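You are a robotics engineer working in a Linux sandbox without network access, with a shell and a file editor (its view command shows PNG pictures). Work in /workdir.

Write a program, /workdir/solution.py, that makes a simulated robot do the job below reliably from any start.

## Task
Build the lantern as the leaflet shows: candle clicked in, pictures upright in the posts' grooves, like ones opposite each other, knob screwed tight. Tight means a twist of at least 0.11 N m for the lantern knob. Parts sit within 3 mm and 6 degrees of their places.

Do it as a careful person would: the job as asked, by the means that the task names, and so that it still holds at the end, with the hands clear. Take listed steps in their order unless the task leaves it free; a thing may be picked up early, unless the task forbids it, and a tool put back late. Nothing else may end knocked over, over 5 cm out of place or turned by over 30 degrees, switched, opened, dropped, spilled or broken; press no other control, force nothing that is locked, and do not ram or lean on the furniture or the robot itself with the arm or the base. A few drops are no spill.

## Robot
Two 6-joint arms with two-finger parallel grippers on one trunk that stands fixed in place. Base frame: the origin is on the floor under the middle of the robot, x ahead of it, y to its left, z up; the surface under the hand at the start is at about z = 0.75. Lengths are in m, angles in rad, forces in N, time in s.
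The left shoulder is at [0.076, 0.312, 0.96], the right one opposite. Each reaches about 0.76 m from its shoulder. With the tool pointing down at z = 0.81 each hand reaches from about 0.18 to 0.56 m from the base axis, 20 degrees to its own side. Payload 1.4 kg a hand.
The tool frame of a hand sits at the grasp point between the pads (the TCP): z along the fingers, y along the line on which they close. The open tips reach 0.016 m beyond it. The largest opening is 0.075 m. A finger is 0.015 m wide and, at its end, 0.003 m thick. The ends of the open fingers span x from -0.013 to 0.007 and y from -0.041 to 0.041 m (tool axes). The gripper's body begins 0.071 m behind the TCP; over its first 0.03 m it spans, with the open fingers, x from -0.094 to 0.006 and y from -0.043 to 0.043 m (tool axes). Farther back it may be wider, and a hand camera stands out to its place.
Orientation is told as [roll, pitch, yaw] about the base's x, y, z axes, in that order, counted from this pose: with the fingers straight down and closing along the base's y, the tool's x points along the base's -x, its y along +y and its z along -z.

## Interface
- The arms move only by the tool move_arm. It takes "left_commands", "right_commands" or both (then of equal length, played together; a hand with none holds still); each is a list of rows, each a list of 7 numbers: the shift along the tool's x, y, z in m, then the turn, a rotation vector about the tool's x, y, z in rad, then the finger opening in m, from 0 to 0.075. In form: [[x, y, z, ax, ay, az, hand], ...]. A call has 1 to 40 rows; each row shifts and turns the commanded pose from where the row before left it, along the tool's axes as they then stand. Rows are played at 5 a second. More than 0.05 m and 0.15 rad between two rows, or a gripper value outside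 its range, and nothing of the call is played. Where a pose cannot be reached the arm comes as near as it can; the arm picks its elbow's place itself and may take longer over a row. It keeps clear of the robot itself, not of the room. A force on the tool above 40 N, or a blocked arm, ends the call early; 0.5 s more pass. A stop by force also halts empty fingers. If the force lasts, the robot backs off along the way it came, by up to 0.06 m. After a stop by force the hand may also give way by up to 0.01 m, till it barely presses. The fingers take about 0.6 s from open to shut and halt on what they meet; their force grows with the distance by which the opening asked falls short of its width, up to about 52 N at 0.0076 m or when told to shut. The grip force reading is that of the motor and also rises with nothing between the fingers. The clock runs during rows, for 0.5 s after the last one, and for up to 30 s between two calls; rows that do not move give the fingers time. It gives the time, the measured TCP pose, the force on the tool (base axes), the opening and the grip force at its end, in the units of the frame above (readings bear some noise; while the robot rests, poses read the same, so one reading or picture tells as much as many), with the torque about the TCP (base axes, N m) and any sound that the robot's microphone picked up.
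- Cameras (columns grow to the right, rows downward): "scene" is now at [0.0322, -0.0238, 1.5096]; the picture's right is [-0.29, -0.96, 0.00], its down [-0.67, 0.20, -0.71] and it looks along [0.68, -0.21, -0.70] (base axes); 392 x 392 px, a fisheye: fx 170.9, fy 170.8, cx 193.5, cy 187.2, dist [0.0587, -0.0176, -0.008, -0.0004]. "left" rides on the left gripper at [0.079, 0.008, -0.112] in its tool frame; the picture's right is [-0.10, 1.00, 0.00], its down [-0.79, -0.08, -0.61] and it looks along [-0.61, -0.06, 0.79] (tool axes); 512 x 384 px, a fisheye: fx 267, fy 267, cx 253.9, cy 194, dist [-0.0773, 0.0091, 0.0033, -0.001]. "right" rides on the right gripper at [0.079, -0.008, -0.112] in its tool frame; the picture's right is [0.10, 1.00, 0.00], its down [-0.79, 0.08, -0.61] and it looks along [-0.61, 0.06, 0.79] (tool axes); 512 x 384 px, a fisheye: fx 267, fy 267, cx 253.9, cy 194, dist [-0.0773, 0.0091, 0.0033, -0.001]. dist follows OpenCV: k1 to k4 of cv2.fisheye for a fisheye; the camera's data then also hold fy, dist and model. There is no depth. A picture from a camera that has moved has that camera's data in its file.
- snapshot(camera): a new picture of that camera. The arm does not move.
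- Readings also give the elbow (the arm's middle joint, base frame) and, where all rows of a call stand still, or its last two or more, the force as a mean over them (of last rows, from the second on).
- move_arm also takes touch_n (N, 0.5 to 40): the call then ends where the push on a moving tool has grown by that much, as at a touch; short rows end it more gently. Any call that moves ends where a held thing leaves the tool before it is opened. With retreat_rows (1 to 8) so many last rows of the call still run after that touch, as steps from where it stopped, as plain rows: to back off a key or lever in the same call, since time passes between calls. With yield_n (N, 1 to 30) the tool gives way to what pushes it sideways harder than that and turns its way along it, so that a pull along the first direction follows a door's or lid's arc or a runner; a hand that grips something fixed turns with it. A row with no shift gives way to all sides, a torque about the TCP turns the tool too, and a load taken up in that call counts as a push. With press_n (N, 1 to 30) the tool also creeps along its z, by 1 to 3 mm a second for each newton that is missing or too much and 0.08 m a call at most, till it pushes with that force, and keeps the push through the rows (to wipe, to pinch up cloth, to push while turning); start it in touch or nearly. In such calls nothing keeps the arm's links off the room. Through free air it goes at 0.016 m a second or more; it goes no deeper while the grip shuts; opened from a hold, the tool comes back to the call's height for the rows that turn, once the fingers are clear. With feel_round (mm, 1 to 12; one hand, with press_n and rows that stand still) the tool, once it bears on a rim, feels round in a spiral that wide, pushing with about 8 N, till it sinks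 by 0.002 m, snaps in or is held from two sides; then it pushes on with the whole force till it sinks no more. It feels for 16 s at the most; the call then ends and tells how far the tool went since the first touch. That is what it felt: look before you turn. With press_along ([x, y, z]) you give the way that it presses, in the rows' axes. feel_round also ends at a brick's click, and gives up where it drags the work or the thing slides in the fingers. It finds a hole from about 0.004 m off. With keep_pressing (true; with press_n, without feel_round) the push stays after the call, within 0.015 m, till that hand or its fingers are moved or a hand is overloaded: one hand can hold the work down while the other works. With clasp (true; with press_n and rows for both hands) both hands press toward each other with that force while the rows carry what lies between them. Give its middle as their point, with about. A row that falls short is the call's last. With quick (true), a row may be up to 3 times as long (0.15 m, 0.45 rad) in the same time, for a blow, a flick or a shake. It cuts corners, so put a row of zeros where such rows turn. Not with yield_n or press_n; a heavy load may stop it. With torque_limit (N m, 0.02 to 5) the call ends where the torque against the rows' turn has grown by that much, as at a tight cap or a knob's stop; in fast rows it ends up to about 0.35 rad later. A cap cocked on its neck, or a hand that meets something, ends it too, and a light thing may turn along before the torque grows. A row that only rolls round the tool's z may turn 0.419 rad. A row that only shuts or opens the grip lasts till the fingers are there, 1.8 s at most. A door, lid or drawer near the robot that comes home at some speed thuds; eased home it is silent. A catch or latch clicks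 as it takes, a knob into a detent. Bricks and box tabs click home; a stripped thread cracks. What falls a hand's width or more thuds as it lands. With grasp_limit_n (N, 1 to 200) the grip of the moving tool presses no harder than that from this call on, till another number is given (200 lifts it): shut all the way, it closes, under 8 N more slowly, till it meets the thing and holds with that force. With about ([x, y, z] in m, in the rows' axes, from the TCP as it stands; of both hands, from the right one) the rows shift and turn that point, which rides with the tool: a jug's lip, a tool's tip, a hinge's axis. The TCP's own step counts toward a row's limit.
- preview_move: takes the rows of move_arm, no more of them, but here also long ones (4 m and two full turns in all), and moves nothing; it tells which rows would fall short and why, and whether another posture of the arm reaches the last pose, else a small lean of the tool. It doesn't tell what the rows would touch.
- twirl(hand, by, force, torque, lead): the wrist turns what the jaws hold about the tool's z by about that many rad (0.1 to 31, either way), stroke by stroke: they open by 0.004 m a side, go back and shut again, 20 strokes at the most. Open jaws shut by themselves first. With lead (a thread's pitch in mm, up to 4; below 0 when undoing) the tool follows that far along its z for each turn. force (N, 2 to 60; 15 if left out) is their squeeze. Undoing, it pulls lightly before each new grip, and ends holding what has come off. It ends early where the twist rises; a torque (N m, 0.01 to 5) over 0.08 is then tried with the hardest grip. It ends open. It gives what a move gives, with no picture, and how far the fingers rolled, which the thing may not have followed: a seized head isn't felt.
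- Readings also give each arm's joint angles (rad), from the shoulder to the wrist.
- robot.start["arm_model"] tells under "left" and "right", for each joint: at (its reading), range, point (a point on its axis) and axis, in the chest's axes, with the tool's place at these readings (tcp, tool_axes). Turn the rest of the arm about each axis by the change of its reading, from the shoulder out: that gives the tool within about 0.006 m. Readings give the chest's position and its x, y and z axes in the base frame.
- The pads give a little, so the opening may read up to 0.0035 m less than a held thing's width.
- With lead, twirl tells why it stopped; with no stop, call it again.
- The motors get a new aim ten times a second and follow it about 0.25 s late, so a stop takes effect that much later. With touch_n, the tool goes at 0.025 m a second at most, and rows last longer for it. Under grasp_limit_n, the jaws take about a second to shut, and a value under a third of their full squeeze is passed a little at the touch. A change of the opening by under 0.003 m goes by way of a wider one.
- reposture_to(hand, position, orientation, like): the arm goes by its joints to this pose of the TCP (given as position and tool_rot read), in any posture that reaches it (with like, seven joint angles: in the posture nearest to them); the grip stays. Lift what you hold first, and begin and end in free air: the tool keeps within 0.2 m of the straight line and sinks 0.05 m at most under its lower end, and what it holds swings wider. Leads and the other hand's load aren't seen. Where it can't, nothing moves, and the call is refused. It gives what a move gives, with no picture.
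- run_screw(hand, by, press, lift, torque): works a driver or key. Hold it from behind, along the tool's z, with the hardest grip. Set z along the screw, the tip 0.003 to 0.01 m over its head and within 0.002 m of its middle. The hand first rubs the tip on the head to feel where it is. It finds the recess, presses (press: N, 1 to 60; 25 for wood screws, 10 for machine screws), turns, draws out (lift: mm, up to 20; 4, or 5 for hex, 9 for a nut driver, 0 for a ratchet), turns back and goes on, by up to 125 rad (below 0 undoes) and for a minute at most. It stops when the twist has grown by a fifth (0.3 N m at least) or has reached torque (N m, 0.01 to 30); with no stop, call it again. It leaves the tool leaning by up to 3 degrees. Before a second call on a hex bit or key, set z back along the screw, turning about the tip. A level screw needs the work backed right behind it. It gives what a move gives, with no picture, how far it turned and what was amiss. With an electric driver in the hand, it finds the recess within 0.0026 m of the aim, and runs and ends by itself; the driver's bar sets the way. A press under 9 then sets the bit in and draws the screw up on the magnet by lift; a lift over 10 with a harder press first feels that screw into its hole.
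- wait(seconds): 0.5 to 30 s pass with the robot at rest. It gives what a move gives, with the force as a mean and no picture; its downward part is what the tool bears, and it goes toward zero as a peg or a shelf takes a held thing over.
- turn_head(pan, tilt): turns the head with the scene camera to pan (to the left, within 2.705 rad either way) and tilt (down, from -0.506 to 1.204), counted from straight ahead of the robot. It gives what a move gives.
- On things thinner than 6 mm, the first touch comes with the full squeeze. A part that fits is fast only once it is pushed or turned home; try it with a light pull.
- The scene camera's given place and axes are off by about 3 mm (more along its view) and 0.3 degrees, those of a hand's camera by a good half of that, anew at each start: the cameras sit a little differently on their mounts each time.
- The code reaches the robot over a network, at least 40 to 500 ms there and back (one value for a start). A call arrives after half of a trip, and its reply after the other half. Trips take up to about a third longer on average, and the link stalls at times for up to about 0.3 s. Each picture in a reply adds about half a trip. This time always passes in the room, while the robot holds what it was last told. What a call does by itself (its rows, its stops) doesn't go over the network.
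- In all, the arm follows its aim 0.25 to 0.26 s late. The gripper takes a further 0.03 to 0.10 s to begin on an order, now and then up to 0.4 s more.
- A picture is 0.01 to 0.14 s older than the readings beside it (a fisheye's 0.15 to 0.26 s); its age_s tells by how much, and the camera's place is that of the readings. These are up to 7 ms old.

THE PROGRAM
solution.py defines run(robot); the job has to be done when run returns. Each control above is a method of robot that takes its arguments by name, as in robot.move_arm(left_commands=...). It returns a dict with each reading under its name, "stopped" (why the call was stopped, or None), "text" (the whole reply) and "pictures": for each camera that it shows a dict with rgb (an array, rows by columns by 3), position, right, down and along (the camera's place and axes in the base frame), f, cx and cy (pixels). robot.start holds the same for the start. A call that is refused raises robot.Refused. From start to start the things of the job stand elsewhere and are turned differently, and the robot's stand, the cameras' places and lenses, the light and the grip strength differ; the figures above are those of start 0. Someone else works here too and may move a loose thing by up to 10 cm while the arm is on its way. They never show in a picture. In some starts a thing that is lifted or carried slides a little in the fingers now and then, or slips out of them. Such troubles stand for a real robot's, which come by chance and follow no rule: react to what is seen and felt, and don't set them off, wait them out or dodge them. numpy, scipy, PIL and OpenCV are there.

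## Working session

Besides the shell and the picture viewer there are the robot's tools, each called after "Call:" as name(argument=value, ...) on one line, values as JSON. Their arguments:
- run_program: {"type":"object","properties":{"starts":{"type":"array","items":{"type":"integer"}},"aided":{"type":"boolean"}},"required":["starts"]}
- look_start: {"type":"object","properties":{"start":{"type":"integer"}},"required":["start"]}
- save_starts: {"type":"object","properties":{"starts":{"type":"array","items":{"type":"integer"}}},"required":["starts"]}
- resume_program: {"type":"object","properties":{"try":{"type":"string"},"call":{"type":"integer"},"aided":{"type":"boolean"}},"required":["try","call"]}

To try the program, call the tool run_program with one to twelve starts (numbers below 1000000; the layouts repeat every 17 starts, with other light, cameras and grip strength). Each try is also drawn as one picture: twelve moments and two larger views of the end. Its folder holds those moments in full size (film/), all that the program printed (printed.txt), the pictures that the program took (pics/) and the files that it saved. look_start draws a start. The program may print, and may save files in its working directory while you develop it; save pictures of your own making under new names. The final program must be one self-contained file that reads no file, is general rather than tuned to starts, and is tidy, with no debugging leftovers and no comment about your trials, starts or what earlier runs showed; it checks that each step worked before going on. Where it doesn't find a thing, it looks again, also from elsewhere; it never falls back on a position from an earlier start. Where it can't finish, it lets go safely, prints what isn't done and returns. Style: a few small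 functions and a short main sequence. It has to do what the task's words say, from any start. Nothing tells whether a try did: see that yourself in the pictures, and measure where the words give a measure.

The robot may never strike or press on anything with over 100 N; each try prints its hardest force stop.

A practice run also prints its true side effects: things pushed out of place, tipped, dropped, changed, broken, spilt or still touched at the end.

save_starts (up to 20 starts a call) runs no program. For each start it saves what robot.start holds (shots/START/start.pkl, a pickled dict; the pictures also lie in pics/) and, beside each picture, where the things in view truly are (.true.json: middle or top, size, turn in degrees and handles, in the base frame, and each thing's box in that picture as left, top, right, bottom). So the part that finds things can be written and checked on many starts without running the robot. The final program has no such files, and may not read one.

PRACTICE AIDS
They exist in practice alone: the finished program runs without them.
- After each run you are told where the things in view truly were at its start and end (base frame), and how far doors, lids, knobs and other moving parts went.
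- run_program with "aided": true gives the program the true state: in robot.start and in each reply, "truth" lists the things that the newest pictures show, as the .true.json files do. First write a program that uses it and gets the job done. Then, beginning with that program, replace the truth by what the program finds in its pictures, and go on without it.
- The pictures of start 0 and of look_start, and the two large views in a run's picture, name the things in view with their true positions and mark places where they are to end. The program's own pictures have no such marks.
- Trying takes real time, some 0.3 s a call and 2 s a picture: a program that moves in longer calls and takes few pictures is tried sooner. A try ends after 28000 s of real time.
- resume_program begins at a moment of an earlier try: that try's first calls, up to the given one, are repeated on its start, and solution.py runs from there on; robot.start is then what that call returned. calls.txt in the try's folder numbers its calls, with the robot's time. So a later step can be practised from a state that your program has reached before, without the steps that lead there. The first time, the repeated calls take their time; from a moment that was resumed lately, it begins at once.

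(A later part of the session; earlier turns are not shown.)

Call:
run_program(starts=[48,53,56,57,59,60,61,62,66,68,72,75])

```text
start 48: the program ran to its end; ended at 1350 s after 698 calls; force stops 0; side effects: none; picture: runs/029_start48/film.png
truly, at the start (base frame, m): lantern base middle [0.36, -0.105, 0.765], turned 112.0 degrees; lantern post middle [0.345, 0.035, 0.819], turned -90.0 degrees; lantern post middle [0.397, 0.035, 0.819], turned 90.0 degrees; lantern post middle [0.449, 0.035, 0.819], turned 0.0 degrees; lantern post middle [0.501, 0.035, 0.819], turned -180.0 degrees; blossom panel middle [0.343, 0.16, 0.806], turned -90.0 degrees; fish panel middle [0.395, 0.16, 0.806], turned -90.0 degrees; blossom panel middle [0.499, 0.16, 0.806], turned -90.0 degrees; fish panel middle [0.447, 0.16, 0.806], turned -90.0 degrees; top frame middle [0.363, -0.312, 0.798], turned -90.0 degrees; large roof middle [0.524, -0.32, 0.772], turned -90.0 degrees; small roof middle [0.524, -0.47, 0.769], turned -90.0 degrees; plastic candle middle [0.604, 0.061, 0.776], turned 96.0 degrees; lantern knob middle [0.403, -0.427, 0.773], turned 73.0 degrees; lantern parts rack middle [0.445, 0.12, 0.76], turned -90.0 degrees; lantern parts tray middle [0.45, -0.38, 0.755], turned -90.0 degrees
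truly, at the end (base frame, m): lantern base middle [0.313, -0.073, 0.765], turned 79.0 degrees; lantern post middle [0.367, -0.037, 0.822], turned 168.0 degrees; lantern post middle [0.258, -0.108, 0.822], turned -12.0 degrees; lantern post middle [0.277, -0.018, 0.822], turned -102.0 degrees; blossom panel middle [0.267, -0.063, 0.822], turned -102.0 degrees; fish panel middle [0.322, -0.028, 0.822], turned -12.0 degrees; top frame middle [0.313, -0.073, 0.917], turned -12.0 degrees; large roof middle [0.313, -0.073, 0.903], turned -12.0 degrees; small roof middle [0.313, -0.073, 0.936], turned -12.0 degrees; lantern knob middle [0.313, -0.073, 0.97], turned -176.0 degrees; red plug middle [0.33, -0.618, 0.756], turned 90.0 degrees; yellow plug middle [0.372, -0.633, 0.756], turned 90.0 degrees; blue plug middle [0.414, -0.603, 0.756], turned 90.0 degrees; lantern parts tray middle [0.45, -0.38, 0.755], turned -90.0 degrees
truly, parts that move: slide switch slides from 0 (shut) to 14 (open) mm: 0 at the start, 0 to 0 on the way, 0 at the end
[698] end, real 2640 cpu 135

start 53: the program ran to its end; ended at 1488 s after 777 calls; force stops 0; side effects: nl top is still touched; picture: runs/029_start53/film.png
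truly, at the start (base frame, m): lantern base middle [0.346, -0.16, 0.765], turned 27.0 degrees; lantern post middle [0.34, 0.003, 0.819], turned -93.0 degrees; lantern post middle [0.392, 0.0, 0.819], turned 87.0 degrees; lantern post middle [0.444, -0.003, 0.819], turned -3.0 degrees; lantern post middle [0.496, -0.006, 0.819], turned 177.0 degrees; blossom panel middle [0.346, 0.128, 0.806], turned -93.0 degrees; fish panel middle [0.398, 0.125, 0.806], turned -93.0 degrees; blossom panel middle [0.502, 0.119, 0.806], turned -93.0 degrees; fish panel middle [0.45, 0.122, 0.806], turned -93.0 degrees; top frame middle [0.369, -0.399, 0.798], turned -80.0 degrees; large roof middle [0.524, -0.37, 0.772], turned -90.0 degrees; small roof middle [0.524, -0.52, 0.769], turned -90.0 degrees; plastic candle middle [0.515, -0.116, 0.776], turned 95.0 degrees; lantern knob middle [0.268, -0.343, 0.769], turned -109.0 degrees; lantern parts tray middle [0.45, -0.43, 0.755], turned -90.0 degrees; lantern parts rack middle [0.445, 0.082, 0.76], turned -93.0 degrees
truly, at the end (base frame, m): lantern base middle [0.313, -0.117, 0.765], turned 79.0 degrees; lantern post middle [0.37, -0.077, 0.823], turned 169.0 degrees; lantern post middle [0.259, -0.153, 0.822], turned -13.0 degrees; lantern post middle [0.278, -0.059, 0.823], turned -101.0 degrees; lantern post middle [0.35, -0.171, 0.823], turned 80.0 degrees; blossom panel middle [0.268, -0.108, 0.822], turned -101.0 degrees; fish panel middle [0.305, -0.162, 0.822], turned 169.0 degrees; blossom panel middle [0.359, -0.126, 0.822], turned -101.0 degrees; fish panel middle [0.324, -0.068, 0.822], turned -11.0 degrees; top frame middle [0.316, -0.112, 0.929], turned -11.0 degrees; large roof middle [0.524, -0.37, 0.772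], turned -90.0 degrees; small roof middle [0.524, -0.52, 0.769], turned -90.0 degrees; lantern knob middle [0.268, -0.343, 0.769], turned -109.0 degrees; lantern parts rack middle [0.445, 0.082, 0.76], turned -93.0 degrees; lantern parts tray middle [0.45, -0.43, 0.755], turned -90.0 degrees
RuntimeError: slow
[777] end, real 2772 cpu 142

start 56: the program ran to its end; ended at 550 s after 279 calls; force stops 0; side effects: none; picture: runs/029_start56/film.png
truly, at the start (base frame, m): lantern base middle [0.343, -0.16, 0.765], turned 33.0 degrees; lantern post middle [0.284, -0.005, 0.819], turned -93.0 degrees; lantern post middle [0.336, -0.008, 0.819], turned 87.0 degrees; lantern post middle [0.388, -0.011, 0.819], turned -3.0 degrees; lantern post middle [0.44, -0.014, 0.819], turned 177.0 degrees; blossom panel middle [0.289, 0.119, 0.806], turned -93.0 degrees; fish panel middle [0.341, 0.117, 0.806], turned -93.0 degrees; blossom panel middle [0.444, 0.111, 0.806], turned -93.0 degrees; fish panel middle [0.392, 0.114, 0.806], turned -93.0 degrees; top frame middle [0.293, -0.36, 0.798], turned -90.0 degrees; large roof middle [0.454, -0.367, 0.772], turned -90.0 degrees; small roof middle [0.455, -0.517, 0.769], turned -90.0 degrees; plastic candle middle [0.489, -0.004, 0.782], turned -130.0 degrees; lantern knob middle [0.581, -0.496, 0.769], turned -134.0 degrees; lantern parts tray middle [0.381, -0.428, 0.755], turned -90.0 degrees; lantern parts rack middle [0.388, 0.074, 0.76], turned -93.0 degrees
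truly, at the end (base frame, m): lantern base middle [0.278, -0.133, 0.765], turned 70.0 degrees; lantern post middle [0.284, -0.005, 0.819], turned -93.0 degrees; lantern post middle [0.322, 0.084, 0.764], turned 7.0 degrees; lantern post middle [0.388, -0.011, 0.819], turned -3.0 degrees; lantern post middle [0.306, -0.192, 0.822], turned 71.0 degrees; blossom panel middle [0.289, 0.119, 0.806], turned -93.0 degrees; fish panel middle [0.34, 0.117, 0.806], turned -93.0 degrees; blossom panel middle [0.444, 0.111, 0.806], turned -93.0 degrees; fish panel middle [0.392, 0.114, 0.806], turned -93.0 degrees; top frame middle [0.293, -0.36, 0.798], turned -90.0 degrees; large roof middle [0.454, -0.367, 0.772], turned -90.0 degrees; small roof middle [0.455, -0.517, 0.769], turned -90.0 degrees; plastic candle middle [0.278, -0.133, 0.798], turned 178.0 degrees; lantern knob middle [0.581, -0.496, 0.769], turned -134.0 degrees; lantern parts rack middle [0.388, 0.074, 0.76], turned -93.0 degrees; red plug middle [0.28, -0.668, 0.756], turned 90.0 degrees
truly, parts that move: slide switch slides from 0 (shut) to 14 (open) mm: 0 at the start, 0 to 0 on the way, 0 at the end
[90] the right arm was stopped: stopped in row 12 (right hand): the held th
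[253] the left arm was stopped: stopped in row 10 (left hand): the held thin
[267] no grip takes the post to its place
[270] no grip takes the post to its place
[273] no grip takes the post to its place
[276] no grip takes the post to its place
<run_path>.Failed: the post is not in its place
[279] end, real 740 cpu 65

start 57: the program ran to its end; ended at 1782 s after 776 calls; force stops 0; side effects: none; picture: runs/029_start57/film.png
truly, at the start (base frame, m): lantern base middle [0.6, -0.096, 0.765], turned -167.0 degrees; lantern post middle [0.402, 0.054, 0.819], turned -93.0 degrees; lantern post middle [0.454, 0.052, 0.819], turned 87.0 degrees; lantern post middle [0.505, 0.049, 0.819], turned -3.0 degrees; lantern post middle [0.557, 0.047, 0.819], turned 177.0 degrees; blossom panel middle [0.406, 0.179, 0.806], turned -93.0 degrees; fish panel middle [0.458, 0.177, 0.806], turned -93.0 degrees; blossom panel middle [0.562, 0.172, 0.806], turned -93.0 degrees; fish panel middle [0.51, 0.174, 0.806], turned -93.0 degrees; top frame middle [0.409, -0.303, 0.798], turned -89.0 degrees; large roof middle [0.57, -0.308, 0.772], turned -89.0 degrees; small roof middle [0.573, -0.458, 0.769], turned -89.0 degrees; plastic candle middle [0.405, -0.155, 0.776], turned -17.0 degrees; lantern knob middle [0.386, -0.456, 0.773], turned 26.0 degrees; red plug middle [0.38, -0.618, 0.756], turned 90.0 degrees; yellow plug middle [0.422, -0.633, 0.756], turned 90.0 degrees
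truly, at the end (base frame, m): lantern base middle [0.359, -0.059, 0.765], turned -101.0 degrees; lantern post middle [0.324, -0.005, 0.822], turned -102.0 degrees; lantern post middle [0.305, -0.095, 0.822], turned -12.0 degrees; lantern post middle [0.414, -0.024, 0.822], turned 168.0 degrees; blossom panel middle [0.369, -0.014, 0.822], turned -12.0 degrees; fish panel middle [0.314, -0.05, 0.822], turned -102.0 degrees; top frame middle [0.359, -0.059, 0.917], turned -12.0 degrees; large roof middle [0.359, -0.06, 0.903], turned -12.0 degrees; small roof middle [0.359, -0.06, 0.936], turned -12.0 degrees; lantern knob middle [0.359, -0.059, 0.97], turned 120.0 degrees; red plug middle [0.38, -0.618, 0.756], turned 90.0 degrees; yellow plug middle [0.422, -0.633, 0.756], turned 90.0 degrees; blue plug middle [0.464, -0.603, 0.756], turned 90.0 degrees; lantern parts tray middle [0.497, -0.37, 0.755], turned -89.0 degrees
[776] end, real 3247 cpu 149

start 59: the program ran to its end; ended at 1460 s after 834 calls; force stops 0; side effects: nl top is still touched; picture: runs/029_start59/film.png
truly, at the start (base frame, m): lantern base middle [0.445, -0.001, 0.765], turned -85.0 degrees; lantern post middle [0.435, 0.144, 0.819], turned -93.0 degrees; lantern post middle [0.487, 0.142, 0.819], turned 87.0 degrees; lantern post middle [0.539, 0.139, 0.819], turned -3.0 degrees; lantern post middle [0.59, 0.137, 0.819], turned 177.0 degrees; blossom panel middle [0.439, 0.269, 0.806], turned -93.0 degrees; fish panel middle [0.491, 0.267, 0.806], turned -93.0 degrees; blossom panel middle [0.595, 0.262, 0.806], turned -93.0 degrees; fish panel middle [0.543, 0.264, 0.806], turned -93.0 degrees; top frame middle [0.441, -0.185, 0.798], turned -92.0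 degrees; large roof middle [0.602, -0.197, 0.772], turned -92.0 degrees; small roof middle [0.598, -0.347, 0.769], turned -92.0 degrees; plastic candle middle [0.597, 0.05, 0.776], turned 145.0 degrees; lantern knob middle [0.477, -0.37, 0.773], turned -148.0 degrees; lantern parts rack middle [0.538, 0.224, 0.76], turned -93.0 degrees; lantern parts tray middle [0.526, -0.255, 0.755], turned -92.0 degrees
truly, at the end (base frame, m): lantern base middle [0.405, 0.02, 0.765], turned -78.0 degrees; lantern post middle [0.441, 0.074, 0.823], turned -168.0 degrees; lantern post middle [0.369, -0.034, 0.822], turned 12.0 degrees; lantern post middle [0.35, 0.056, 0.822], turned -78.0 degrees; lantern post middle [0.46, -0.015, 0.822], turned 102.0 degrees; blossom panel middle [0.45, 0.029, 0.822], turned -78.0 degrees; fish panel middle [0.414, -0.025, 0.822], turned 11.0 degrees; blossom panel middle [0.36, 0.011, 0.822], turned -78.0 degrees; fish panel middle [0.395, 0.065, 0.822], turned 11.0 degrees; top frame middle [0.406, 0.019, 0.929], turned -78.0 degrees; large roof middle [0.602, -0.197, 0.772], turned -92.0 degrees; small roof middle [0.598, -0.347, 0.769], turned -92.0 degrees; lantern parts rack middle [0.538, 0.225, 0.76], turned -92.0 degrees; lantern parts tray middle [0.526, -0.255, 0.755], turned -92.0 degrees
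RuntimeError: slow
[834] end, real 2853 cpu 145

start 60: the program ran to its end; ended at 1482 s after 769 calls; force stops 0; side effects: none; picture: runs/029_start60/film.png
truly, at the start (base frame, m): lantern base middle [0.561, -0.014, 0.765], turned 38.0 degrees; lantern post middle [0.395, 0.135, 0.819], turned -90.0 degrees; lantern post middle [0.447, 0.135, 0.819], turned 90.0 degrees; lantern post middle [0.499, 0.135, 0.819], turned 0.0 degrees; lantern post middle [0.551, 0.135, 0.819], turned -180.0 degrees; blossom panel middle [0.393, 0.26, 0.806], turned -90.0 degrees; fish panel middle [0.445, 0.26, 0.806], turned -90.0 degrees; blossom panel middle [0.549, 0.26, 0.806], turned -90.0 degrees; fish panel middle [0.497, 0.26, 0.806], turned -90.0 degrees; top frame middle [0.37, 0.01, 0.794], turned -30.0 degrees; large roof middle [0.574, -0.22, 0.772], turned -90.0 degrees; small roof middle [0.574, -0.37, 0.769], turned -90.0 degrees; plastic candle middle [0.311, 0.249, 0.776], turned -149.0 degrees; lantern knob middle [0.373, -0.169, 0.773], turned 128.0 degrees; lantern parts rack middle [0.495, 0.22, 0.76], turned -90.0 degrees; lantern parts tray middle [0.5, -0.28, 0.755], turned -90.0 degrees
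truly, at the end (base frame, m): lantern base middle [0.364, -0.01, 0.765], turned 89.0 degrees; lantern post middle [0.411, 0.035, 0.822], turned 179.0 degrees; lantern post middle [0.317, -0.055, 0.822], turned -1.0 degrees; lantern post middle [0.319, 0.037, 0.822], turned -91.0 degrees; blossom panel middle [0.318, -0.009, 0.822], turned -91.0 degrees; fish panel middle [0.365, 0.036, 0.822], turned -1.0 degrees; top frame middle [0.364, -0.01, 0.917], turned -91.0 degrees; large roof middle [0.364, -0.01, 0.903], turned -91.0 degrees; small roof middle [0.364, -0.01, 0.936], turned -91.0 degrees; lantern knob middle [0.364, -0.01, 0.97], turned 176.0 degrees; red plug middle [0.38, -0.518, 0.756], turned 90.0 degrees; yellow plug middle [0.422, -0.533, 0.756], turned 90.0 degrees; blue plug middle [0.464, -0.503, 0.756], turned 90.0 degrees
[769] end, real 2920 cpu 141

start 61: the program ran to its end; ended at 2036 s after 877 calls; force stops 0; side effects: nl knob is still touched; picture: runs/029_start61/film.png
truly, at the start (base frame, m): lantern base middle [0.601, -0.004, 0.765], turned 78.0 degrees; lantern post middle [0.41, 0.149, 0.819], turned -88.0 degrees; lantern post middle [0.462, 0.151, 0.819], turned 92.0 degrees; lantern post middle [0.514, 0.153, 0.819], turned 2.0 degrees; lantern post middle [0.566, 0.155, 0.819], turned -178.0 degrees; blossom panel middle [0.403, 0.274, 0.806], turned -88.0 degrees; fish panel middle [0.455, 0.276, 0.806], turned -88.0 degrees; blossom panel middle [0.559, 0.28, 0.806], turned -88.0 degrees; fish panel middle [0.507, 0.278, 0.806], turned -88.0 degrees; top frame middle [0.397, -0.222, 0.798], turned 92.0 degrees; large roof middle [0.564, -0.197, 0.772], turned -86.0 degrees; small roof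 middle [0.574, -0.347, 0.769], turned -86.0 degrees; plastic candle middle [0.324, 0.239, 0.776], turned 25.0 degrees; lantern knob middle [0.47, 0.025, 0.769], turned -30.0 degrees; lantern parts rack middle [0.506, 0.238, 0.76], turned -88.0 degrees; lantern parts tray middle [0.494, -0.262, 0.755], turned -86.0 degrees
truly, at the end (base frame, m): lantern base middle [0.369, 0.026, 0.765], turned -10.0 degrees; blossom panel middle [0.323, 0.033, 0.822], turned -100.0 degrees; large roof middle [0.368, 0.026, 0.903], turned -10.0 degrees; small roof middle [0.368, 0.026, 0.936], turned -10.0 degrees; lantern knob middle [0.368, 0.026, 0.97], turned -21.0 degrees; red plug middle [0.38, -0.518, 0.756], turned 90.0 degrees; lantern parts rack middle [0.506, 0.238, 0.76], turned -88.0 degrees; yellow plug middle [0.422, -0.533, 0.756], turned 90.0 degrees; blue plug middle [0.464, -0.503, 0.756], turned 90.0 degrees; lantern parts tray middle [0.494, -0.262, 0.755], turned -86.0 degrees
truly, parts that move: slide switch slides from 0 (shut) to 14 (open) mm: 0 at the start, 0 to 0 on the way, 0 at the end
RuntimeError: slow
[877] end, real 3891 cpu 163

start 62: the program ran to its end; ended at 1657 s after 779 calls; force stops 0; side effects: none; picture: runs/029_start62/film.png
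truly, at the start (base frame, m): lantern base middle [0.548, 0.008, 0.765], turned -70.0 degrees; lantern post middle [0.404, 0.146, 0.819], turned -91.0 degrees; lantern post middle [0.456, 0.145, 0.819], turned 89.0 degrees; lantern post middle [0.508, 0.144, 0.819], turned -1.0 degrees; lantern post middle [0.56, 0.143, 0.819], turned 179.0 degrees; blossom panel middle [0.405, 0.271, 0.806], turned -91.0 degrees; fish panel middle [0.457, 0.27, 0.806], turned -91.0 degrees; blossom panel middle [0.561, 0.268, 0.806], turned -91.0 degrees; fish panel middle [0.509, 0.269, 0.806], turned -91.0 degrees; top frame middle [0.39, -0.207, 0.798], turned -82.0 degrees; large roof middle [0.55, -0.193, 0.772], turned -82.0 degrees; small roof middle [0.531, -0.344, 0.769], turned -153.0 degrees; plastic candle middle [0.37, 0.244, 0.782], turned -76.0 degrees; lantern knob middle [0.38, -0.405, 0.773], turned -28.0 degrees; lantern parts rack middle [0.506, 0.229, 0.76], turned -91.0 degrees; lantern parts tray middle [0.485, -0.263, 0.755], turned -82.0 degrees
truly, at the end (base frame, m): lantern base middle [0.363, 0.007, 0.765], turned -95.0 degrees; lantern post middle [0.322, 0.057, 0.822], turned -96.0 degrees; lantern post middle [0.313, -0.034, 0.822], turned -5.0 degrees; lantern post middle [0.413, 0.049, 0.822], turned 175.0 degrees; fish panel middle [0.317, 0.012, 0.822], turned -96.0 degrees; blossom panel middle [0.367, 0.053, 0.822], turned -6.0 degrees; top frame middle [0.363, 0.007, 0.917], turned -6.0 degrees; large roof middle [0.363, 0.008, 0.903], turned -6.0 degrees; small roof middle [0.363, 0.007, 0.936], turned -96.0 degrees; lantern knob middle [0.363, 0.007, 0.97], turned 64.0 degrees; red plug middle [0.38, -0.518, 0.756], turned 90.0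 degrees; yellow plug middle [0.422, -0.533, 0.756], turned 90.0 degrees; blue plug middle [0.464, -0.503, 0.756], turned 90.0 degrees
[779] end, real 3226 cpu 146

start 66: the program ran to its end; ended at 1254 s after 600 calls; force stops 0; side effects: none; picture: runs/029_start66/film.png
truly, at the start (base frame, m): lantern base middle [0.418, -0.123, 0.765], turned -93.0 degrees; lantern post middle [0.295, 0.035, 0.819], turned -90.0 degrees; lantern post middle [0.347, 0.035, 0.819], turned 90.0 degrees; lantern post middle [0.399, 0.035, 0.819], turned 0.0 degrees; lantern post middle [0.451, 0.035, 0.819], turned -180.0 degrees; blossom panel middle [0.293, 0.16, 0.806], turned -90.0 degrees; fish panel middle [0.345, 0.16, 0.806], turned -90.0 degrees; blossom panel middle [0.449, 0.16, 0.806], turned -90.0 degrees; fish panel middle [0.397, 0.16, 0.806], turned -90.0 degrees; top frame middle [0.32, -0.318, 0.798], turned -89.0 degrees; large roof middle [0.481, -0.323, 0.772], turned -89.0 degrees; small roof middle [0.435, -0.476, 0.769], turned 9.0 degrees; plastic candle middle [0.496, 0.177, 0.782], turned 71.0 degrees; lantern knob middle [0.22, -0.296, 0.769], turned 53.0 degrees; lantern parts rack middle [0.395, 0.12, 0.76], turned -90.0 degrees; lantern parts tray middle [0.408, -0.384, 0.755], turned -89.0 degrees
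truly, at the end (base frame, m): lantern base middle [0.275, -0.088, 0.765], turned -20.0 degrees; lantern post middle [0.248, -0.029, 0.822], turned -110.0 degrees; lantern post middle [0.216, -0.115, 0.822], turned -20.0 degrees; lantern post middle [0.302, -0.147, 0.822], turned 70.0 degrees; lantern post middle [0.334, -0.061, 0.822], turned 160.0 degrees; blossom panel middle [0.291, -0.045, 0.822], turned -20.0 degrees; fish panel middle [0.232, -0.071, 0.822], turned -110.0 degrees; blossom panel middle [0.259, -0.131, 0.822], turned -20.0 degrees; top frame middle [0.275, -0.088, 0.917], turned -20.0 degrees; large roof middle [0.276, -0.088, 0.903], turned -20.0 degrees; small roof middle [0.276, -0.088, 0.936], turned 69.0 degrees; lantern knob middle [0.22, -0.296, 0.769], turned 53.0 degrees; lantern parts tray middle [0.408, -0.384, 0.755], turned -89.0 degrees; blue plug middle [0.364, -0.603, 0.756], turned 90.0 degrees; red plug middle [0.28, -0.618, 0.756], turned 90.0 degrees; lantern parts rack middle [0.395, 0.12, 0.76], turned -90.0 degrees
[78] the candle is not where it was
[100] the left arm was stopped: out of reach
[577] the right arm was stopped: out of reach
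[582] the right arm was stopped: out of reach
[587] the right arm was stopped: out of reach
[592] the right arm was stopped: out of reach
[597] the right arm was stopped: out of reach
<run_path>.Failed: the knob is not in its place
[600] end, real 2113 cpu 127

start 68: the program ran to its end; ended at 1489 s after 757 calls; force stops 0; side effects: none; picture: runs/029_start68/film.png
truly, at the start (base frame, m): lantern base middle [0.566, -0.003, 0.765], turned 171.0 degrees; lantern post middle [0.445, 0.135, 0.819], turned -90.0 degrees; lantern post middle [0.497, 0.135, 0.819], turned 90.0 degrees; lantern post middle [0.549, 0.135, 0.819], turned 0.0 degrees; lantern post middle [0.601, 0.135, 0.819], turned -180.0 degrees; blossom panel middle [0.443, 0.26, 0.806], turned -90.0 degrees; fish panel middle [0.495, 0.26, 0.806], turned -90.0 degrees; blossom panel middle [0.599, 0.26, 0.806], turned -90.0 degrees; fish panel middle [0.547, 0.26, 0.806], turned -90.0 degrees; top frame middle [0.439, -0.24, 0.798], turned -3.0 degrees; large roof middle [0.611, -0.202, 0.772], turned -94.0 degrees; small roof middle [0.57, -0.335, 0.769], turned -93.0 degrees; plastic candle middle [0.365, 0.174, 0.776], turned -104.0 degrees; lantern knob middle [0.476, -0.388, 0.773], turned 86.0 degrees; red plug middle [0.43, -0.518, 0.756], turned 90.0 degrees; lantern parts rack middle [0.545, 0.22, 0.76], turned -90.0 degrees
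truly, at the end (base frame, m): lantern base middle [0.409, -0.008, 0.765], turned 179.0 degrees; lantern post middle [0.364, 0.038, 0.822], turned -91.0 degrees; lantern post middle [0.362, -0.054, 0.822], turned -1.0 degrees; lantern post middle [0.456, 0.037, 0.822], turned 179.0 degrees; blossom panel middle [0.41, 0.037, 0.822], turned -2.0 degrees; fish panel middle [0.363, -0.007, 0.822], turned -92.0 degrees; top frame middle [0.409, -0.008, 0.917], turned -1.0 degrees; large roof middle [0.409, -0.008, 0.903], turned -92.0 degrees; small roof middle [0.409, -0.009, 0.936], turned -92.0 degrees; lantern knob middle [0.409, -0.008, 0.97], turned 161.0 degrees; red plug middle [0.43, -0.518, 0.756], turned 90.0 degrees; yellow plug middle [0.472, -0.533, 0.756], turned 90.0 degrees; blue plug middle [0.514, -0.503, 0.756], turned 90.0 degrees
[757] end, real 3041 cpu 135

start 72: the program ran to its end; ended at 1606 s after 760 calls; force stops 0; side effects: none; picture: runs/029_start72/film.png
truly, at the start (base frame, m): lantern base middle [0.448, -0.022, 0.765], turned -85.0 degrees; lantern post middle [0.317, 0.141, 0.819], turned -83.0 degrees; lantern post middle [0.368, 0.147, 0.819], turned 97.0 degrees; lantern post middle [0.42, 0.153, 0.819], turned 7.0 degrees; lantern post middle [0.472, 0.159, 0.819], turned -173.0 degrees; blossom panel middle [0.3, 0.265, 0.806], turned -83.0 degrees; fish panel middle [0.352, 0.271, 0.806], turned -83.0 degrees; blossom panel middle [0.455, 0.283, 0.806], turned -83.0 degrees; fish panel middle [0.403, 0.277, 0.806], turned -83.0 degrees; top frame middle [0.318, -0.198, 0.798], turned -91.0 degrees; large roof middle [0.479, -0.209, 0.772], turned -91.0 degrees; small roof middle [0.424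, -0.361, 0.769], turned 79.0 degrees; plastic candle middle [0.334, -0.061, 0.776], turned 29.0 degrees; lantern knob middle [0.227, -0.064, 0.769], turned 10.0 degrees; lantern parts rack middle [0.406, 0.237, 0.76], turned -83.0 degrees; lantern parts tray middle [0.404, -0.268, 0.755], turned -91.0 degrees
truly, at the end (base frame, m): lantern base middle [0.352, 0.01, 0.765], turned -91.0 degrees; lantern post middle [0.308, 0.057, 0.822], turned -92.0 degrees; lantern post middle [0.305, -0.035, 0.822], turned -2.0 degrees; lantern post middle [0.4, 0.054, 0.822], turned 178.0 degrees; blossom panel middle [0.354, 0.055, 0.822], turned -2.0 degrees; fish panel middle [0.307, 0.011, 0.822], turned -92.0 degrees; top frame middle [0.353, 0.01, 0.917], turned -2.0 degrees; large roof middle [0.353, 0.01, 0.903], turned -2.0 degrees; small roof middle [0.353, 0.01, 0.936], turned 178.0 degrees; lantern knob middle [0.353, 0.01, 0.97], turned -12.0 degrees; red plug middle [0.28, -0.518, 0.756], turned 90.0 degrees; yellow plug middle [0.322, -0.533, 0.756], turned 90.0 degrees; blue plug middle [0.364, -0.503, 0.756], turned 90.0 degrees; circuit board middle [0.49, -0.73, 0.783], turned -90.0 degrees; lantern parts tray middle [0.404, -0.268, 0.755], turned -91.0 degrees
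[760] end, real 3012 cpu 156

start 75: the program ran to its end; ended at 1511 s after 725 calls; force stops 0; side effects: none; picture: runs/029_start75/film.png
truly, at the start (base frame, m): lantern base middle [0.337, -0.053, 0.765], turned -95.0 degrees; lantern post middle [0.345, 0.085, 0.819], turned -90.0 degrees; lantern post middle [0.397, 0.085, 0.819], turned 90.0 degrees; lantern post middle [0.449, 0.085, 0.819], turned 0.0 degrees; lantern post middle [0.501, 0.085, 0.819], turned -180.0 degrees; blossom panel middle [0.343, 0.21, 0.806], turned -90.0 degrees; fish panel middle [0.395, 0.21, 0.806], turned -90.0 degrees; blossom panel middle [0.499, 0.21, 0.806], turned -90.0 degrees; fish panel middle [0.447, 0.21, 0.806], turned -90.0 degrees; top frame middle [0.363, -0.262, 0.798], turned -90.0 degrees; large roof middle [0.515, -0.09, 0.768], turned -164.0 degrees; small roof middle [0.524, -0.42, 0.769], turned -90.0 degrees; plastic candle middle [0.288, 0.067, 0.779], turned -101.0 degrees; lantern knob middle [0.724, -0.374, 0.769], turned 138.0 degrees; lantern parts rack middle [0.445, 0.17, 0.76], turned -90.0 degrees; lantern parts tray middle [0.45, -0.33, 0.755], turned -90.0 degrees
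truly, at the end (base frame, m): lantern base middle [0.309, -0.018, 0.765], turned -101.0 degrees; lantern post middle [0.273, 0.036, 0.822], turned -101.0 degrees; lantern post middle [0.255, -0.054, 0.822], turned -11.0 degrees; lantern post middle [0.363, 0.018, 0.822], turned 169.0 degrees; blossom panel middle [0.318, 0.027, 0.822], turned -12.0 degrees; fish panel middle [0.264, -0.009, 0.822], turned -102.0 degrees; top frame middle [0.309, -0.018, 0.917], turned -11.0 degrees; large roof middle [0.309, -0.018, 0.903], turned -101.0 degrees; small roof middle [0.309, -0.018, 0.936], turned -11.0 degrees; lantern knob middle [0.309, -0.018, 0.97], turned -134.0 degrees; red plug middle [0.33, -0.568, 0.756], turned 90.0 degrees; yellow plug middle [0.372, -0.583, 0.756], turned 90.0 degrees; blue plug middle [0.414, -0.553, 0.756], turned 90.0 degrees; lantern parts tray middle [0.45, -0.33, 0.755], turned -90.0 degrees
truly, parts that move: slide switch slides from 0 (shut) to 14 (open) mm: 0 at the start, 0 to 0 on the way, 0 at the end
[109] the candle is not where it was
[725] end, real 2881 cpu 160
```

```bash
cd /workdir; for s in 53 59; do echo == $s; sed -n '/TAKE top frame/,$p' runs/029_start$s/log.txt | grep -vE "look [0-9]|^ |^Trace" | cut -c1-140 | head -48; done
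```

```text
== 53
[522 1088s] TAKE top frame [0.371, -0.4, 0.755]
[531 1102s] took top frame right 0.0134 tilt 24
[534 1109s] watch 0.282
[547 1133s] aligned [-0.27 -0.81 -1.18 -0.34 -0.17  0.06]
[549 1138s]   pressed 1 [ 2.1  -2.28 13.44 -0.48 -0.78 -0.77] [1.7, 0.4, 8.0]
[553 1145s]   pressed 1 [ 3.47 -3.51 13.69 -0.64 -0.89 -0.75] [3.1, 0.8, 7.8]
[556 1149s]   pressed 1 [ 3.85 -2.85 13.49 -0.53 -0.77  0.5 ] [1.5, 0.6, 7.2]
[556 1149s]   START top frame 0 False [ 3.85 -2.85 13.49 -0.53 -0.77  0.5 ] 
[570 1165s] aligned [-1.91 -1.02 -0.89 -0.35 -0.15 -0.47]
[572 1170s]   pressed 1 [ 8.07 -2.32 12.09 -0.33 -2.21 -0.57] [1.2, 1.2, 5.2]
[577 1178s]   pressed 1 [ 2.42 -2.15 13.59 -0.41 -0.86 -0.91] [0.6, -0.6, 8.5]
[582 1187s]   pressed 1 [ 5.04 -2.76 13.77 -0.3  -0.92 -0.34] [2.0, 0.7, 8.2]
[582 1187s]   START top frame 1 False [ 5.04 -2.76 13.77 -0.3  -0.92 -0.34] 
[596 1203s] aligned [-0.84 -0.79 -0.64 -0.2  -0.21 -0.17]
[598 1208s]   pressed 1 [ 0.94 -1.55 13.96 -0.32 -0.86 -0.74] [2.4, 1.3, 9.2]
[601 1213s]   pressed 1 [ 4.82 -3.6  13.79 -0.48 -0.96 -0.09] [1.8, 0.4, 7.1]
[606 1222s]   pressed 1 [ 3.72 -1.94 13.66 -0.24 -0.96 -0.37] [1.1, 0.3, 7.6]
[606 1222s]   START top frame 2 False [ 3.72 -1.94 13.66 -0.24 -0.96 -0.37] 
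[611 1228s] watch 0.28
[623 1242s] aligned [-2.08 -1.46 -0.67 -0.37 -0.13 -0.37]
[625 1247s]   pressed 1 [ 2.83 -2.84 13.86 -0.48 -1.08 -1.01] [1.2, 0.8, 8.2]
[630 1256s]   pressed 1 [ 5.31 -1.94 13.86 -0.48 -1.28 -0.43] [0.3, -0.8, 8.7]
[635 1265s]   pressed 1 [ 5.25 -1.74 13.9  -0.43 -1.27 -0.29] [1.4, -0.3, 8.4]
[635 1265s]   START top frame 3 False [ 5.25 -1.74 13.9  -0.43 -1.27 -0.29] 
[643 1272s] aligned [-0.19 -0.95 -0.37 -0.2  -0.24 -0.1 ]
[645 1277s]   pressed 1 [ 2.68 -1.69 14.08 -0.37 -1.03 -0.55] [2.5, 0.6, 9.7]
[650 1286s]   pressed 1 [ 3.54 -2.67 13.75 -0.36 -1.1  -0.41] [2.8, 1.4, 9.0]
[655 1295s]   pressed 1 [ 4.77 -1.98 13.72 -0.37 -1.26 -0.43] [1.9, 0.4, 9.9]
[655 1295s]   START top frame 4 False [ 4.77 -1.98 13.72 -0.37 -1.26 -0.43] 
[669 1311s] aligned [-1.19 -0.7  -0.23 -0.26 -0.32 -0.17]
[671 1316s]   pressed 1 [ 1.97 -1.84 13.97 -0.28 -1.25 -0.64] [2.9, 2.0, 10.3]
[676 1325s]   pressed 1 [ 4.13 -1.76 13.62 -0.51 -0.97 -0.45] [2.6, -0.2, 9.2]
[681 1334s]   pressed 1 [ 3.86 -1.91 13.87 -0.26 -1.35 -0.59] [2.0, 0.1, 10.3]
[681 1334s]   START top frame 5 False [ 3.86 -1.91 13.87 -0.26 -1.35 -0.59] 
[685 1336s] SLID top frame [ 0.37 -0.03 -0.5  -0.52  3.28  0.42]
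[697 1354s] aligned [-1.18 -1.53 -0.01 -0.37 -0.07 -0.18]
[699 1359s]   pressed 1 [ 4.3  -1.39 13.99 -0.43 -1.04 -0.45] [0.8, 0.6, 9.5]
[704 1368s]   pressed 1 [ 2.28 -1.31 13.44 -0.43 -0.86 -0.45] [1.5, 1.3, 11.5]
[709 1377s]   pressed 1 [ 5.69 -3.47 13.82 -0.47 -1.18 -0.36] [2.0, 1.4, 10.7]
[709 1377s]   START top frame 6 False [ 5.69 -3.47 13.82 -0.47 -1.18 -0.36] 
[715 1393s] watch 0.28
[721 1399s] aligned [-0.56 -0.73 -1.   -0.1  -0.31 -0.3 ]
[723 1404s]   pressed 1 [ 2.21 -0.22 12.99 -0.25 -1.24 -0.52] [2.1, 1.4, 10.1]
[728 1413s]   pressed 1 [ 3.34 -1.91 13.09 -0.16 -1.13 -0.43] [2.4, -0.7, 10.1]
[733 1422s]   pressed 1 [ 4.83 -0.04 13.2  -0.27 -1.21 -0.26] [1.2, -0.4, 9.2]
[733 1422s]   START top frame 7 False [ 4.83 -0.04 13.2  -0.27 -1.21 -0.26] 
[742 1432s] aligned [-0.75  0.27 -0.81 -0.09 -0.26  0.04]
[744 1437s]   pressed 1 [ 4.01 -1.03 13.32 -0.36 -1.33 -0.23] [1.5, 1.3, 9.4]
== 59
[558 1059s] TAKE top frame [0.448, -0.179, 0.755]
[570 1081s] took top frame right 0.0133 tilt 29
[573 1087s] watch 0.312
[580 1097s] aligned [-1.11 -0.22 -0.63 -0.19  0.22  0.47]
[582 1102s]   pressed 1 [-1.73 -2.39 12.73 -0.93 -0.03  0.71] [-0.7, -0.9, 3.8]
[587 1110s]   pressed 1 [ 0.68 -6.21 12.83 -1.38  0.07 -0.09] [2.5, 2.6, 7.1]
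[592 1118s]   pressed 1 [ 0.87 -6.7  12.81 -1.41 -0.32 -0.53] [1.4, 0.9, 4.0]
[592 1118s]   START top frame 0 False [ 0.87 -6.7  12.81 -1.41 -0.32 -0.53] 
[605 1132s] aligned [ 0.19  0.15 -0.37 -0.15 -0.04  0.06]
[607 1136s]   pressed 1 [ 2.46 -5.14 13.26 -1.31 -0.59 -0.21] [2.3, 2.5, 5.8]
[612 1144s]   pressed 1 [ 0.58 -5.56 12.83 -1.6  -0.18 -0.33] [1.1, 1.8, 5.5]
[617 1152s]   pressed 1 [ 1.45 -8.58 12.72 -1.7  -0.17 -0.72] [0.8, 1.7, 4.7]
[617 1152s]   START top frame 1 False [ 1.45 -8.58 12.72 -1.7  -0.17 -0.72] 
[621 1155s] SLID top frame [-0.24  0.08 -0.54 -0.13  3.56 -0.08]
[633 1170s] aligned [-0.17  1.33  0.59  0.09  0.08  0.2 ]
[635 1175s]   pressed 1 [ 0.38 -4.83 11.13 -1.09 -0.22 -0.02] [2.7, 2.9, 6.7]
[640 1183s]   pressed 1 [  1.29 -13.73  12.42  -2.86  -0.28  -0.52] [0.3, 1.0, 3.4]
[645 1192s]   pressed 1 [  2.82 -12.36  12.81  -2.75  -0.47  -0.79] [1.7, 2.8, 5.9]
[645 1192s]   START top frame 2 False [  2.82 -12.36  12.81  -2.75  -0.47  -0.79] 
[650 1198s] watch 0.309
[652 1198s] SLID top frame [ 0.02  0.03 -0.3   0.03  3.19  0.05]
[656 1204s] aligned [-0.17  0.62 -0.13 -0.07 -0.15 -0.09]
[658 1208s]   pressed 1 [ 2.58 -6.61 13.12 -1.37 -0.72 -0.32] [1.9, 2.4, 6.7]
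[663 1217s]   pressed 1 [ 1.62 -5.13 12.97 -1.39 -0.38 -0.45] [0.2, 0.8, 4.3]
[668 1225s]   pressed 1 [ 1.09 -6.57 12.87 -1.4  -0.35 -0.07] [2.9, 1.8, 5.9]
[668 1225s]   START top frame 3 False [ 1.09 -6.57 12.87 -1.4  -0.35 -0.07] 
[676 1232s] aligned [-0.17  0.71 -0.61  0.18 -0.21 -0.04]
[678 1236s]   pressed 1 [ 6.19 -6.84 12.59 -1.43 -1.62 -0.18] [-0.4, 0.0, 4.4]
[683 1245s]   pressed 1 [ 4.64 -7.08 13.08 -1.3  -1.2  -0.06] [1.8, 1.9, 4.6]
[687 1251s]   pressed 1 [ 2.89 -6.77 12.54 -1.43 -0.58 -0.28] [1.4, 1.6, 4.9]
[687 1251s]   START top frame 4 False [ 2.89 -6.77 12.54 -1.43 -0.58 -0.28] 
[691 1253s] SLID top frame [ 0.16  0.02 -0.2  -0.05  3.33 -0.04]
[706 1274s] aligned [-0.9   1.91 -0.12  0.18  0.17 -0.19]
[708 1279s]   pressed 1 [ 1.73 -6.94 12.75 -1.47 -0.67 -0.75] [-0.7, -1.6, 4.7]
[713 1288s]   pressed 1 [ 3.56 -9.58 13.04 -2.05 -0.45 -0.57] [1.2, 1.2, 5.8]
[718 1296s]   pressed 1 [-0.32 -8.38 12.53 -1.81 -0.35 -0.63] [1.0, 1.0, 4.0]
[718 1296s]   START top frame 5 False [-0.32 -8.38 12.53 -1.81 -0.35 -0.63] 
[732 1312s] aligned [ 0.23  0.98 -0.05  0.19 -0.21  0.44]
[734 1317s]   pressed 1 [ 2.44 -6.05 13.18 -1.47 -0.65 -0.01] [1.7, 2.7, 7.3]
[739 1326s]   pressed 1 [-0.01 -4.4  12.82 -1.33 -0.27 -0.32] [0.8, 1.5, 5.7]
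[743 1332s]   pressed 1 [ 1.77 -6.83 12.64 -1.38 -0.28 -0.3 ] [0.8, 0.2, 4.6]
[743 1332s]   START top frame 6 False [ 1.77 -6.83 12.64 -1.38 -0.28 -0.3 ] 
[748 1340s] watch 0.279
[750 1340s] SLID top frame [0.13 0.01 0.24 0.28 4.18 0.06]
[754 1345s] aligned [ 0.61 -0.6   0.06  0.04 -0.24 -0.26]
[756 1350s]   pressed 1 [ 0.31 -6.34 13.08 -1.52 -0.46 -0.69] [2.0, 2.6, 5.3]
[761 1358s]   pressed 1 [ 1.7  -6.67 12.63 -1.36 -0.58 -0.41] [-0.5, -0.5, 2.9]
[765 1364s]   pressed 1 [ 0.88 -5.07 12.71 -1.46 -0.38 -0.61] [0.3, 0.5, 3.5]
```

```bash
cd /workdir; for s in 48 57 60 61 62 68 72 75; do echo == $s; grep -E "stroke" runs/029_start$s/log.txt | awk '{printf "%s/%s/%s ", $5,$7,$9}'; echo; done; grep -E "STOP" runs/029_start66/log.txt | cut -c1-260 | head -4;  grep -E "STOP|PRINT|TAKE|took|spot|locate" runs/029_start56/log.txt | cut -c1-220 | tail -24
```

```text
== 48
0.02/7.5/79 0.09/6.7/79 0.04/5.9/79 0.05/5.2/79 0.04/4.7/79 0.06/4.2/79 0.05/3.8/79 0.07/3.3/79 0.04/3.0/79 0.07/2.7/79 0.06/2.3/79 0.07/1.8/79 0.06/1.5/79 0.07/1.2/80 0.35/0.7/80 0.43/0.6/79 
== 57
0.06/7.5/79 0.08/6.5/80 0.09/6.0/80 0.05/5.5/80 0.05/5.2/80 0.04/4.8/80 0.08/4.5/80 0.08/4.4/80 0.06/3.9/80 0.04/3.5/80 0.07/2.7/80 0.06/1.8/80 0.06/1.3/80 0.04/0.6/80 0.45/0.3/80 -0.04/0/79 -0.01/0/79 0.01/0.1/79 0.03/0.0/79 0.44/0/79 
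== 60
0.07/7.5/-2 0.04/5.7/0 0.06/5.1/0 0.04/4.6/0 0.05/4.3/0 0.04/3.9/0 0.06/3.7/0 0.04/3.5/0 0.04/3.0/0 0.08/2.5/0 0.05/2.1/0 0.1/1.7/0 0.04/1.4/0 0.02/0.9/0 0.34/0.5/0 0.26/0.1/-1 
== 61
0.06/7.5/90 0.04/6.5/91 0.08/5.9/91 0.03/5.4/91 0.07/4.9/91 0.08/4.5/91 0.03/4.3/91 0.04/3.8/91 0.04/3.3/91 0.05/2.9/91 0.07/2.7/91 0.04/2.1/91 0.05/1.9/91 0.05/1.3/91 0.46/0.9/91 0.05/0.4/90 0.0/0.2/91 0.04/0/91 0.04/0/91 0.01/0.0/91 0.02/0.3/91 0.0/0.3/91 0.03/0.5/90 0.06/0.3/90 0.0/0.2/90 0.02/0.4/90 0.01/0.5/90 0.05/0.7/90 0.05/0.6/90 0.04/0.4/90 0.03/0.3/90 0.03/0.4/89 0.02/0.4/90 0.02/0.2/82 0.04/0.0/82 0.04/0.1/82 0.03/0/82 0.07/0/82 
== 62
0.03/7.5/90 0.07/6.0/91 0.08/5.7/91 0.05/5.3/91 0.05/4.5/91 0.08/4.3/91 0.09/3.9/91 0.05/3.7/91 0.05/3.3/91 0.07/2.8/91 0.11/2.6/91 0.05/2.1/91 0.08/1.7/90 0.09/1.4/90 0.36/0.8/90 0.34/0.6/90 
== 68
-0.01/7.5/-1 0.08/6.1/0 0.09/5.2/1 0.11/5.0/0 0.06/4.8/0 0.07/4.3/-1 0.05/4.0/-1 0.07/3.6/-1 0.09/3.1/-1 0.1/3.0/-1 0.09/2.3/0 0.08/2.0/-1 0.08/1.7/-1 0.03/1.3/-1 0.06/0.9/-1 0.07/0.4/-1 0.47/0.1/-1 0.14/0/-1 0.23/0/-1 
== 72
-0.02/7.5/179 0.05/5.5/-180 0.04/5.0/-179 0.08/4.8/-180 0.04/4.6/180 0.08/4.4/180 0.12/4.3/-179 0.05/4.1/-180 0.04/3.6/-180 0.04/3.3/-179 0.06/2.8/-179 0.06/2.5/-180 0.05/2.0/-180 0.07/1.8/-180 0.05/1.3/-180 0.07/0.9/-180 0.49/0.6/-180 0.37/0.4/180 
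== 75
0.04/7.5/79 0.03/6.5/80 0.05/5.9/80 0.02/5.7/80 0.03/5.2/79 0.04/5.0/80 0.05/4.5/80 0.06/4.2/80 0.03/3.7/80 0.07/3.3/80 0.04/2.9/80 0.07/2.4/80 0.02/1.9/80 0.03/1.6/80 0.41/1.2/80 0.49/0.5/79 
[99 237s]    STOP move_arm None left hand out of reach, approached as far as the arm can: row 8 (row 8: the arm would meet the other arm; short by 0.008 m and 0.0 rad) 
[576 1191s]    STOP move_arm None right hand out of reach, approached as far as the arm can: row 2 (row 2: the arm would meet the robot's body; short by 0.007 m and 0.0 rad) 
[581 1208s]    STOP move_arm None right hand out of reach, approached as far as the arm can: row 22 (row 22: the arm would meet the robot's body; short by 0.006 m and 0.105 rad) 
[586 1221s]    STOP move_arm None right hand out of reach, approached as far as the arm can: row 20 (row 20: the arm would meet the robot's body; short by 0.006 m and 0.105 rad) 
[114 244s] TAKE candle [0.489, 0.0, 0.755]
[128 273s] took candle left 0.0319 tilt 10
[152 316s] TAKE post [0.44, -0.01, 0.757]
[163 340s] took post left 0.0151 tilt 34
[235 458s] TAKE post [0.336, -0.007, 0.759]
[248 481s] took post left 0.0154 tilt 29
[252 491s]    STOP move_arm stopped in row 10 (left hand): the held thing left the tool; the commanded pose is now the measured one stopped in row 10 (left hand): the held thing left the tool; the commanded pose is now t
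[253 492s] PRINT the left arm was stopped: stopped in row 10 (left hand): the held thing left the tool; the commanded pose is now the measured one
[254 493s] locate post True
[259 510s] spot post True [0.364, -0.021, 0.752] True
[262 516s] spot post True [0.319, 0.034, 0.76] False
[267 537s] TAKE post [0.319, 0.027, 0.763]
[267 537s] PRINT no grip takes the post to its place
[267 537s] locate post True
[270 541s] TAKE post [0.319, 0.027, 0.763]
[270 541s] PRINT no grip takes the post to its place
[270 541s] locate post True
[273 544s] TAKE post [0.319, 0.027, 0.764]
[273 544s] PRINT no grip takes the post to its place
[273 544s] locate post True
[276 547s] TAKE post [0.319, 0.027, 0.764]
[276 547s] PRINT no grip takes the post to its place
[276 547s] locate post True
[279 550s] PRINT end, real 740 cpu 65
```

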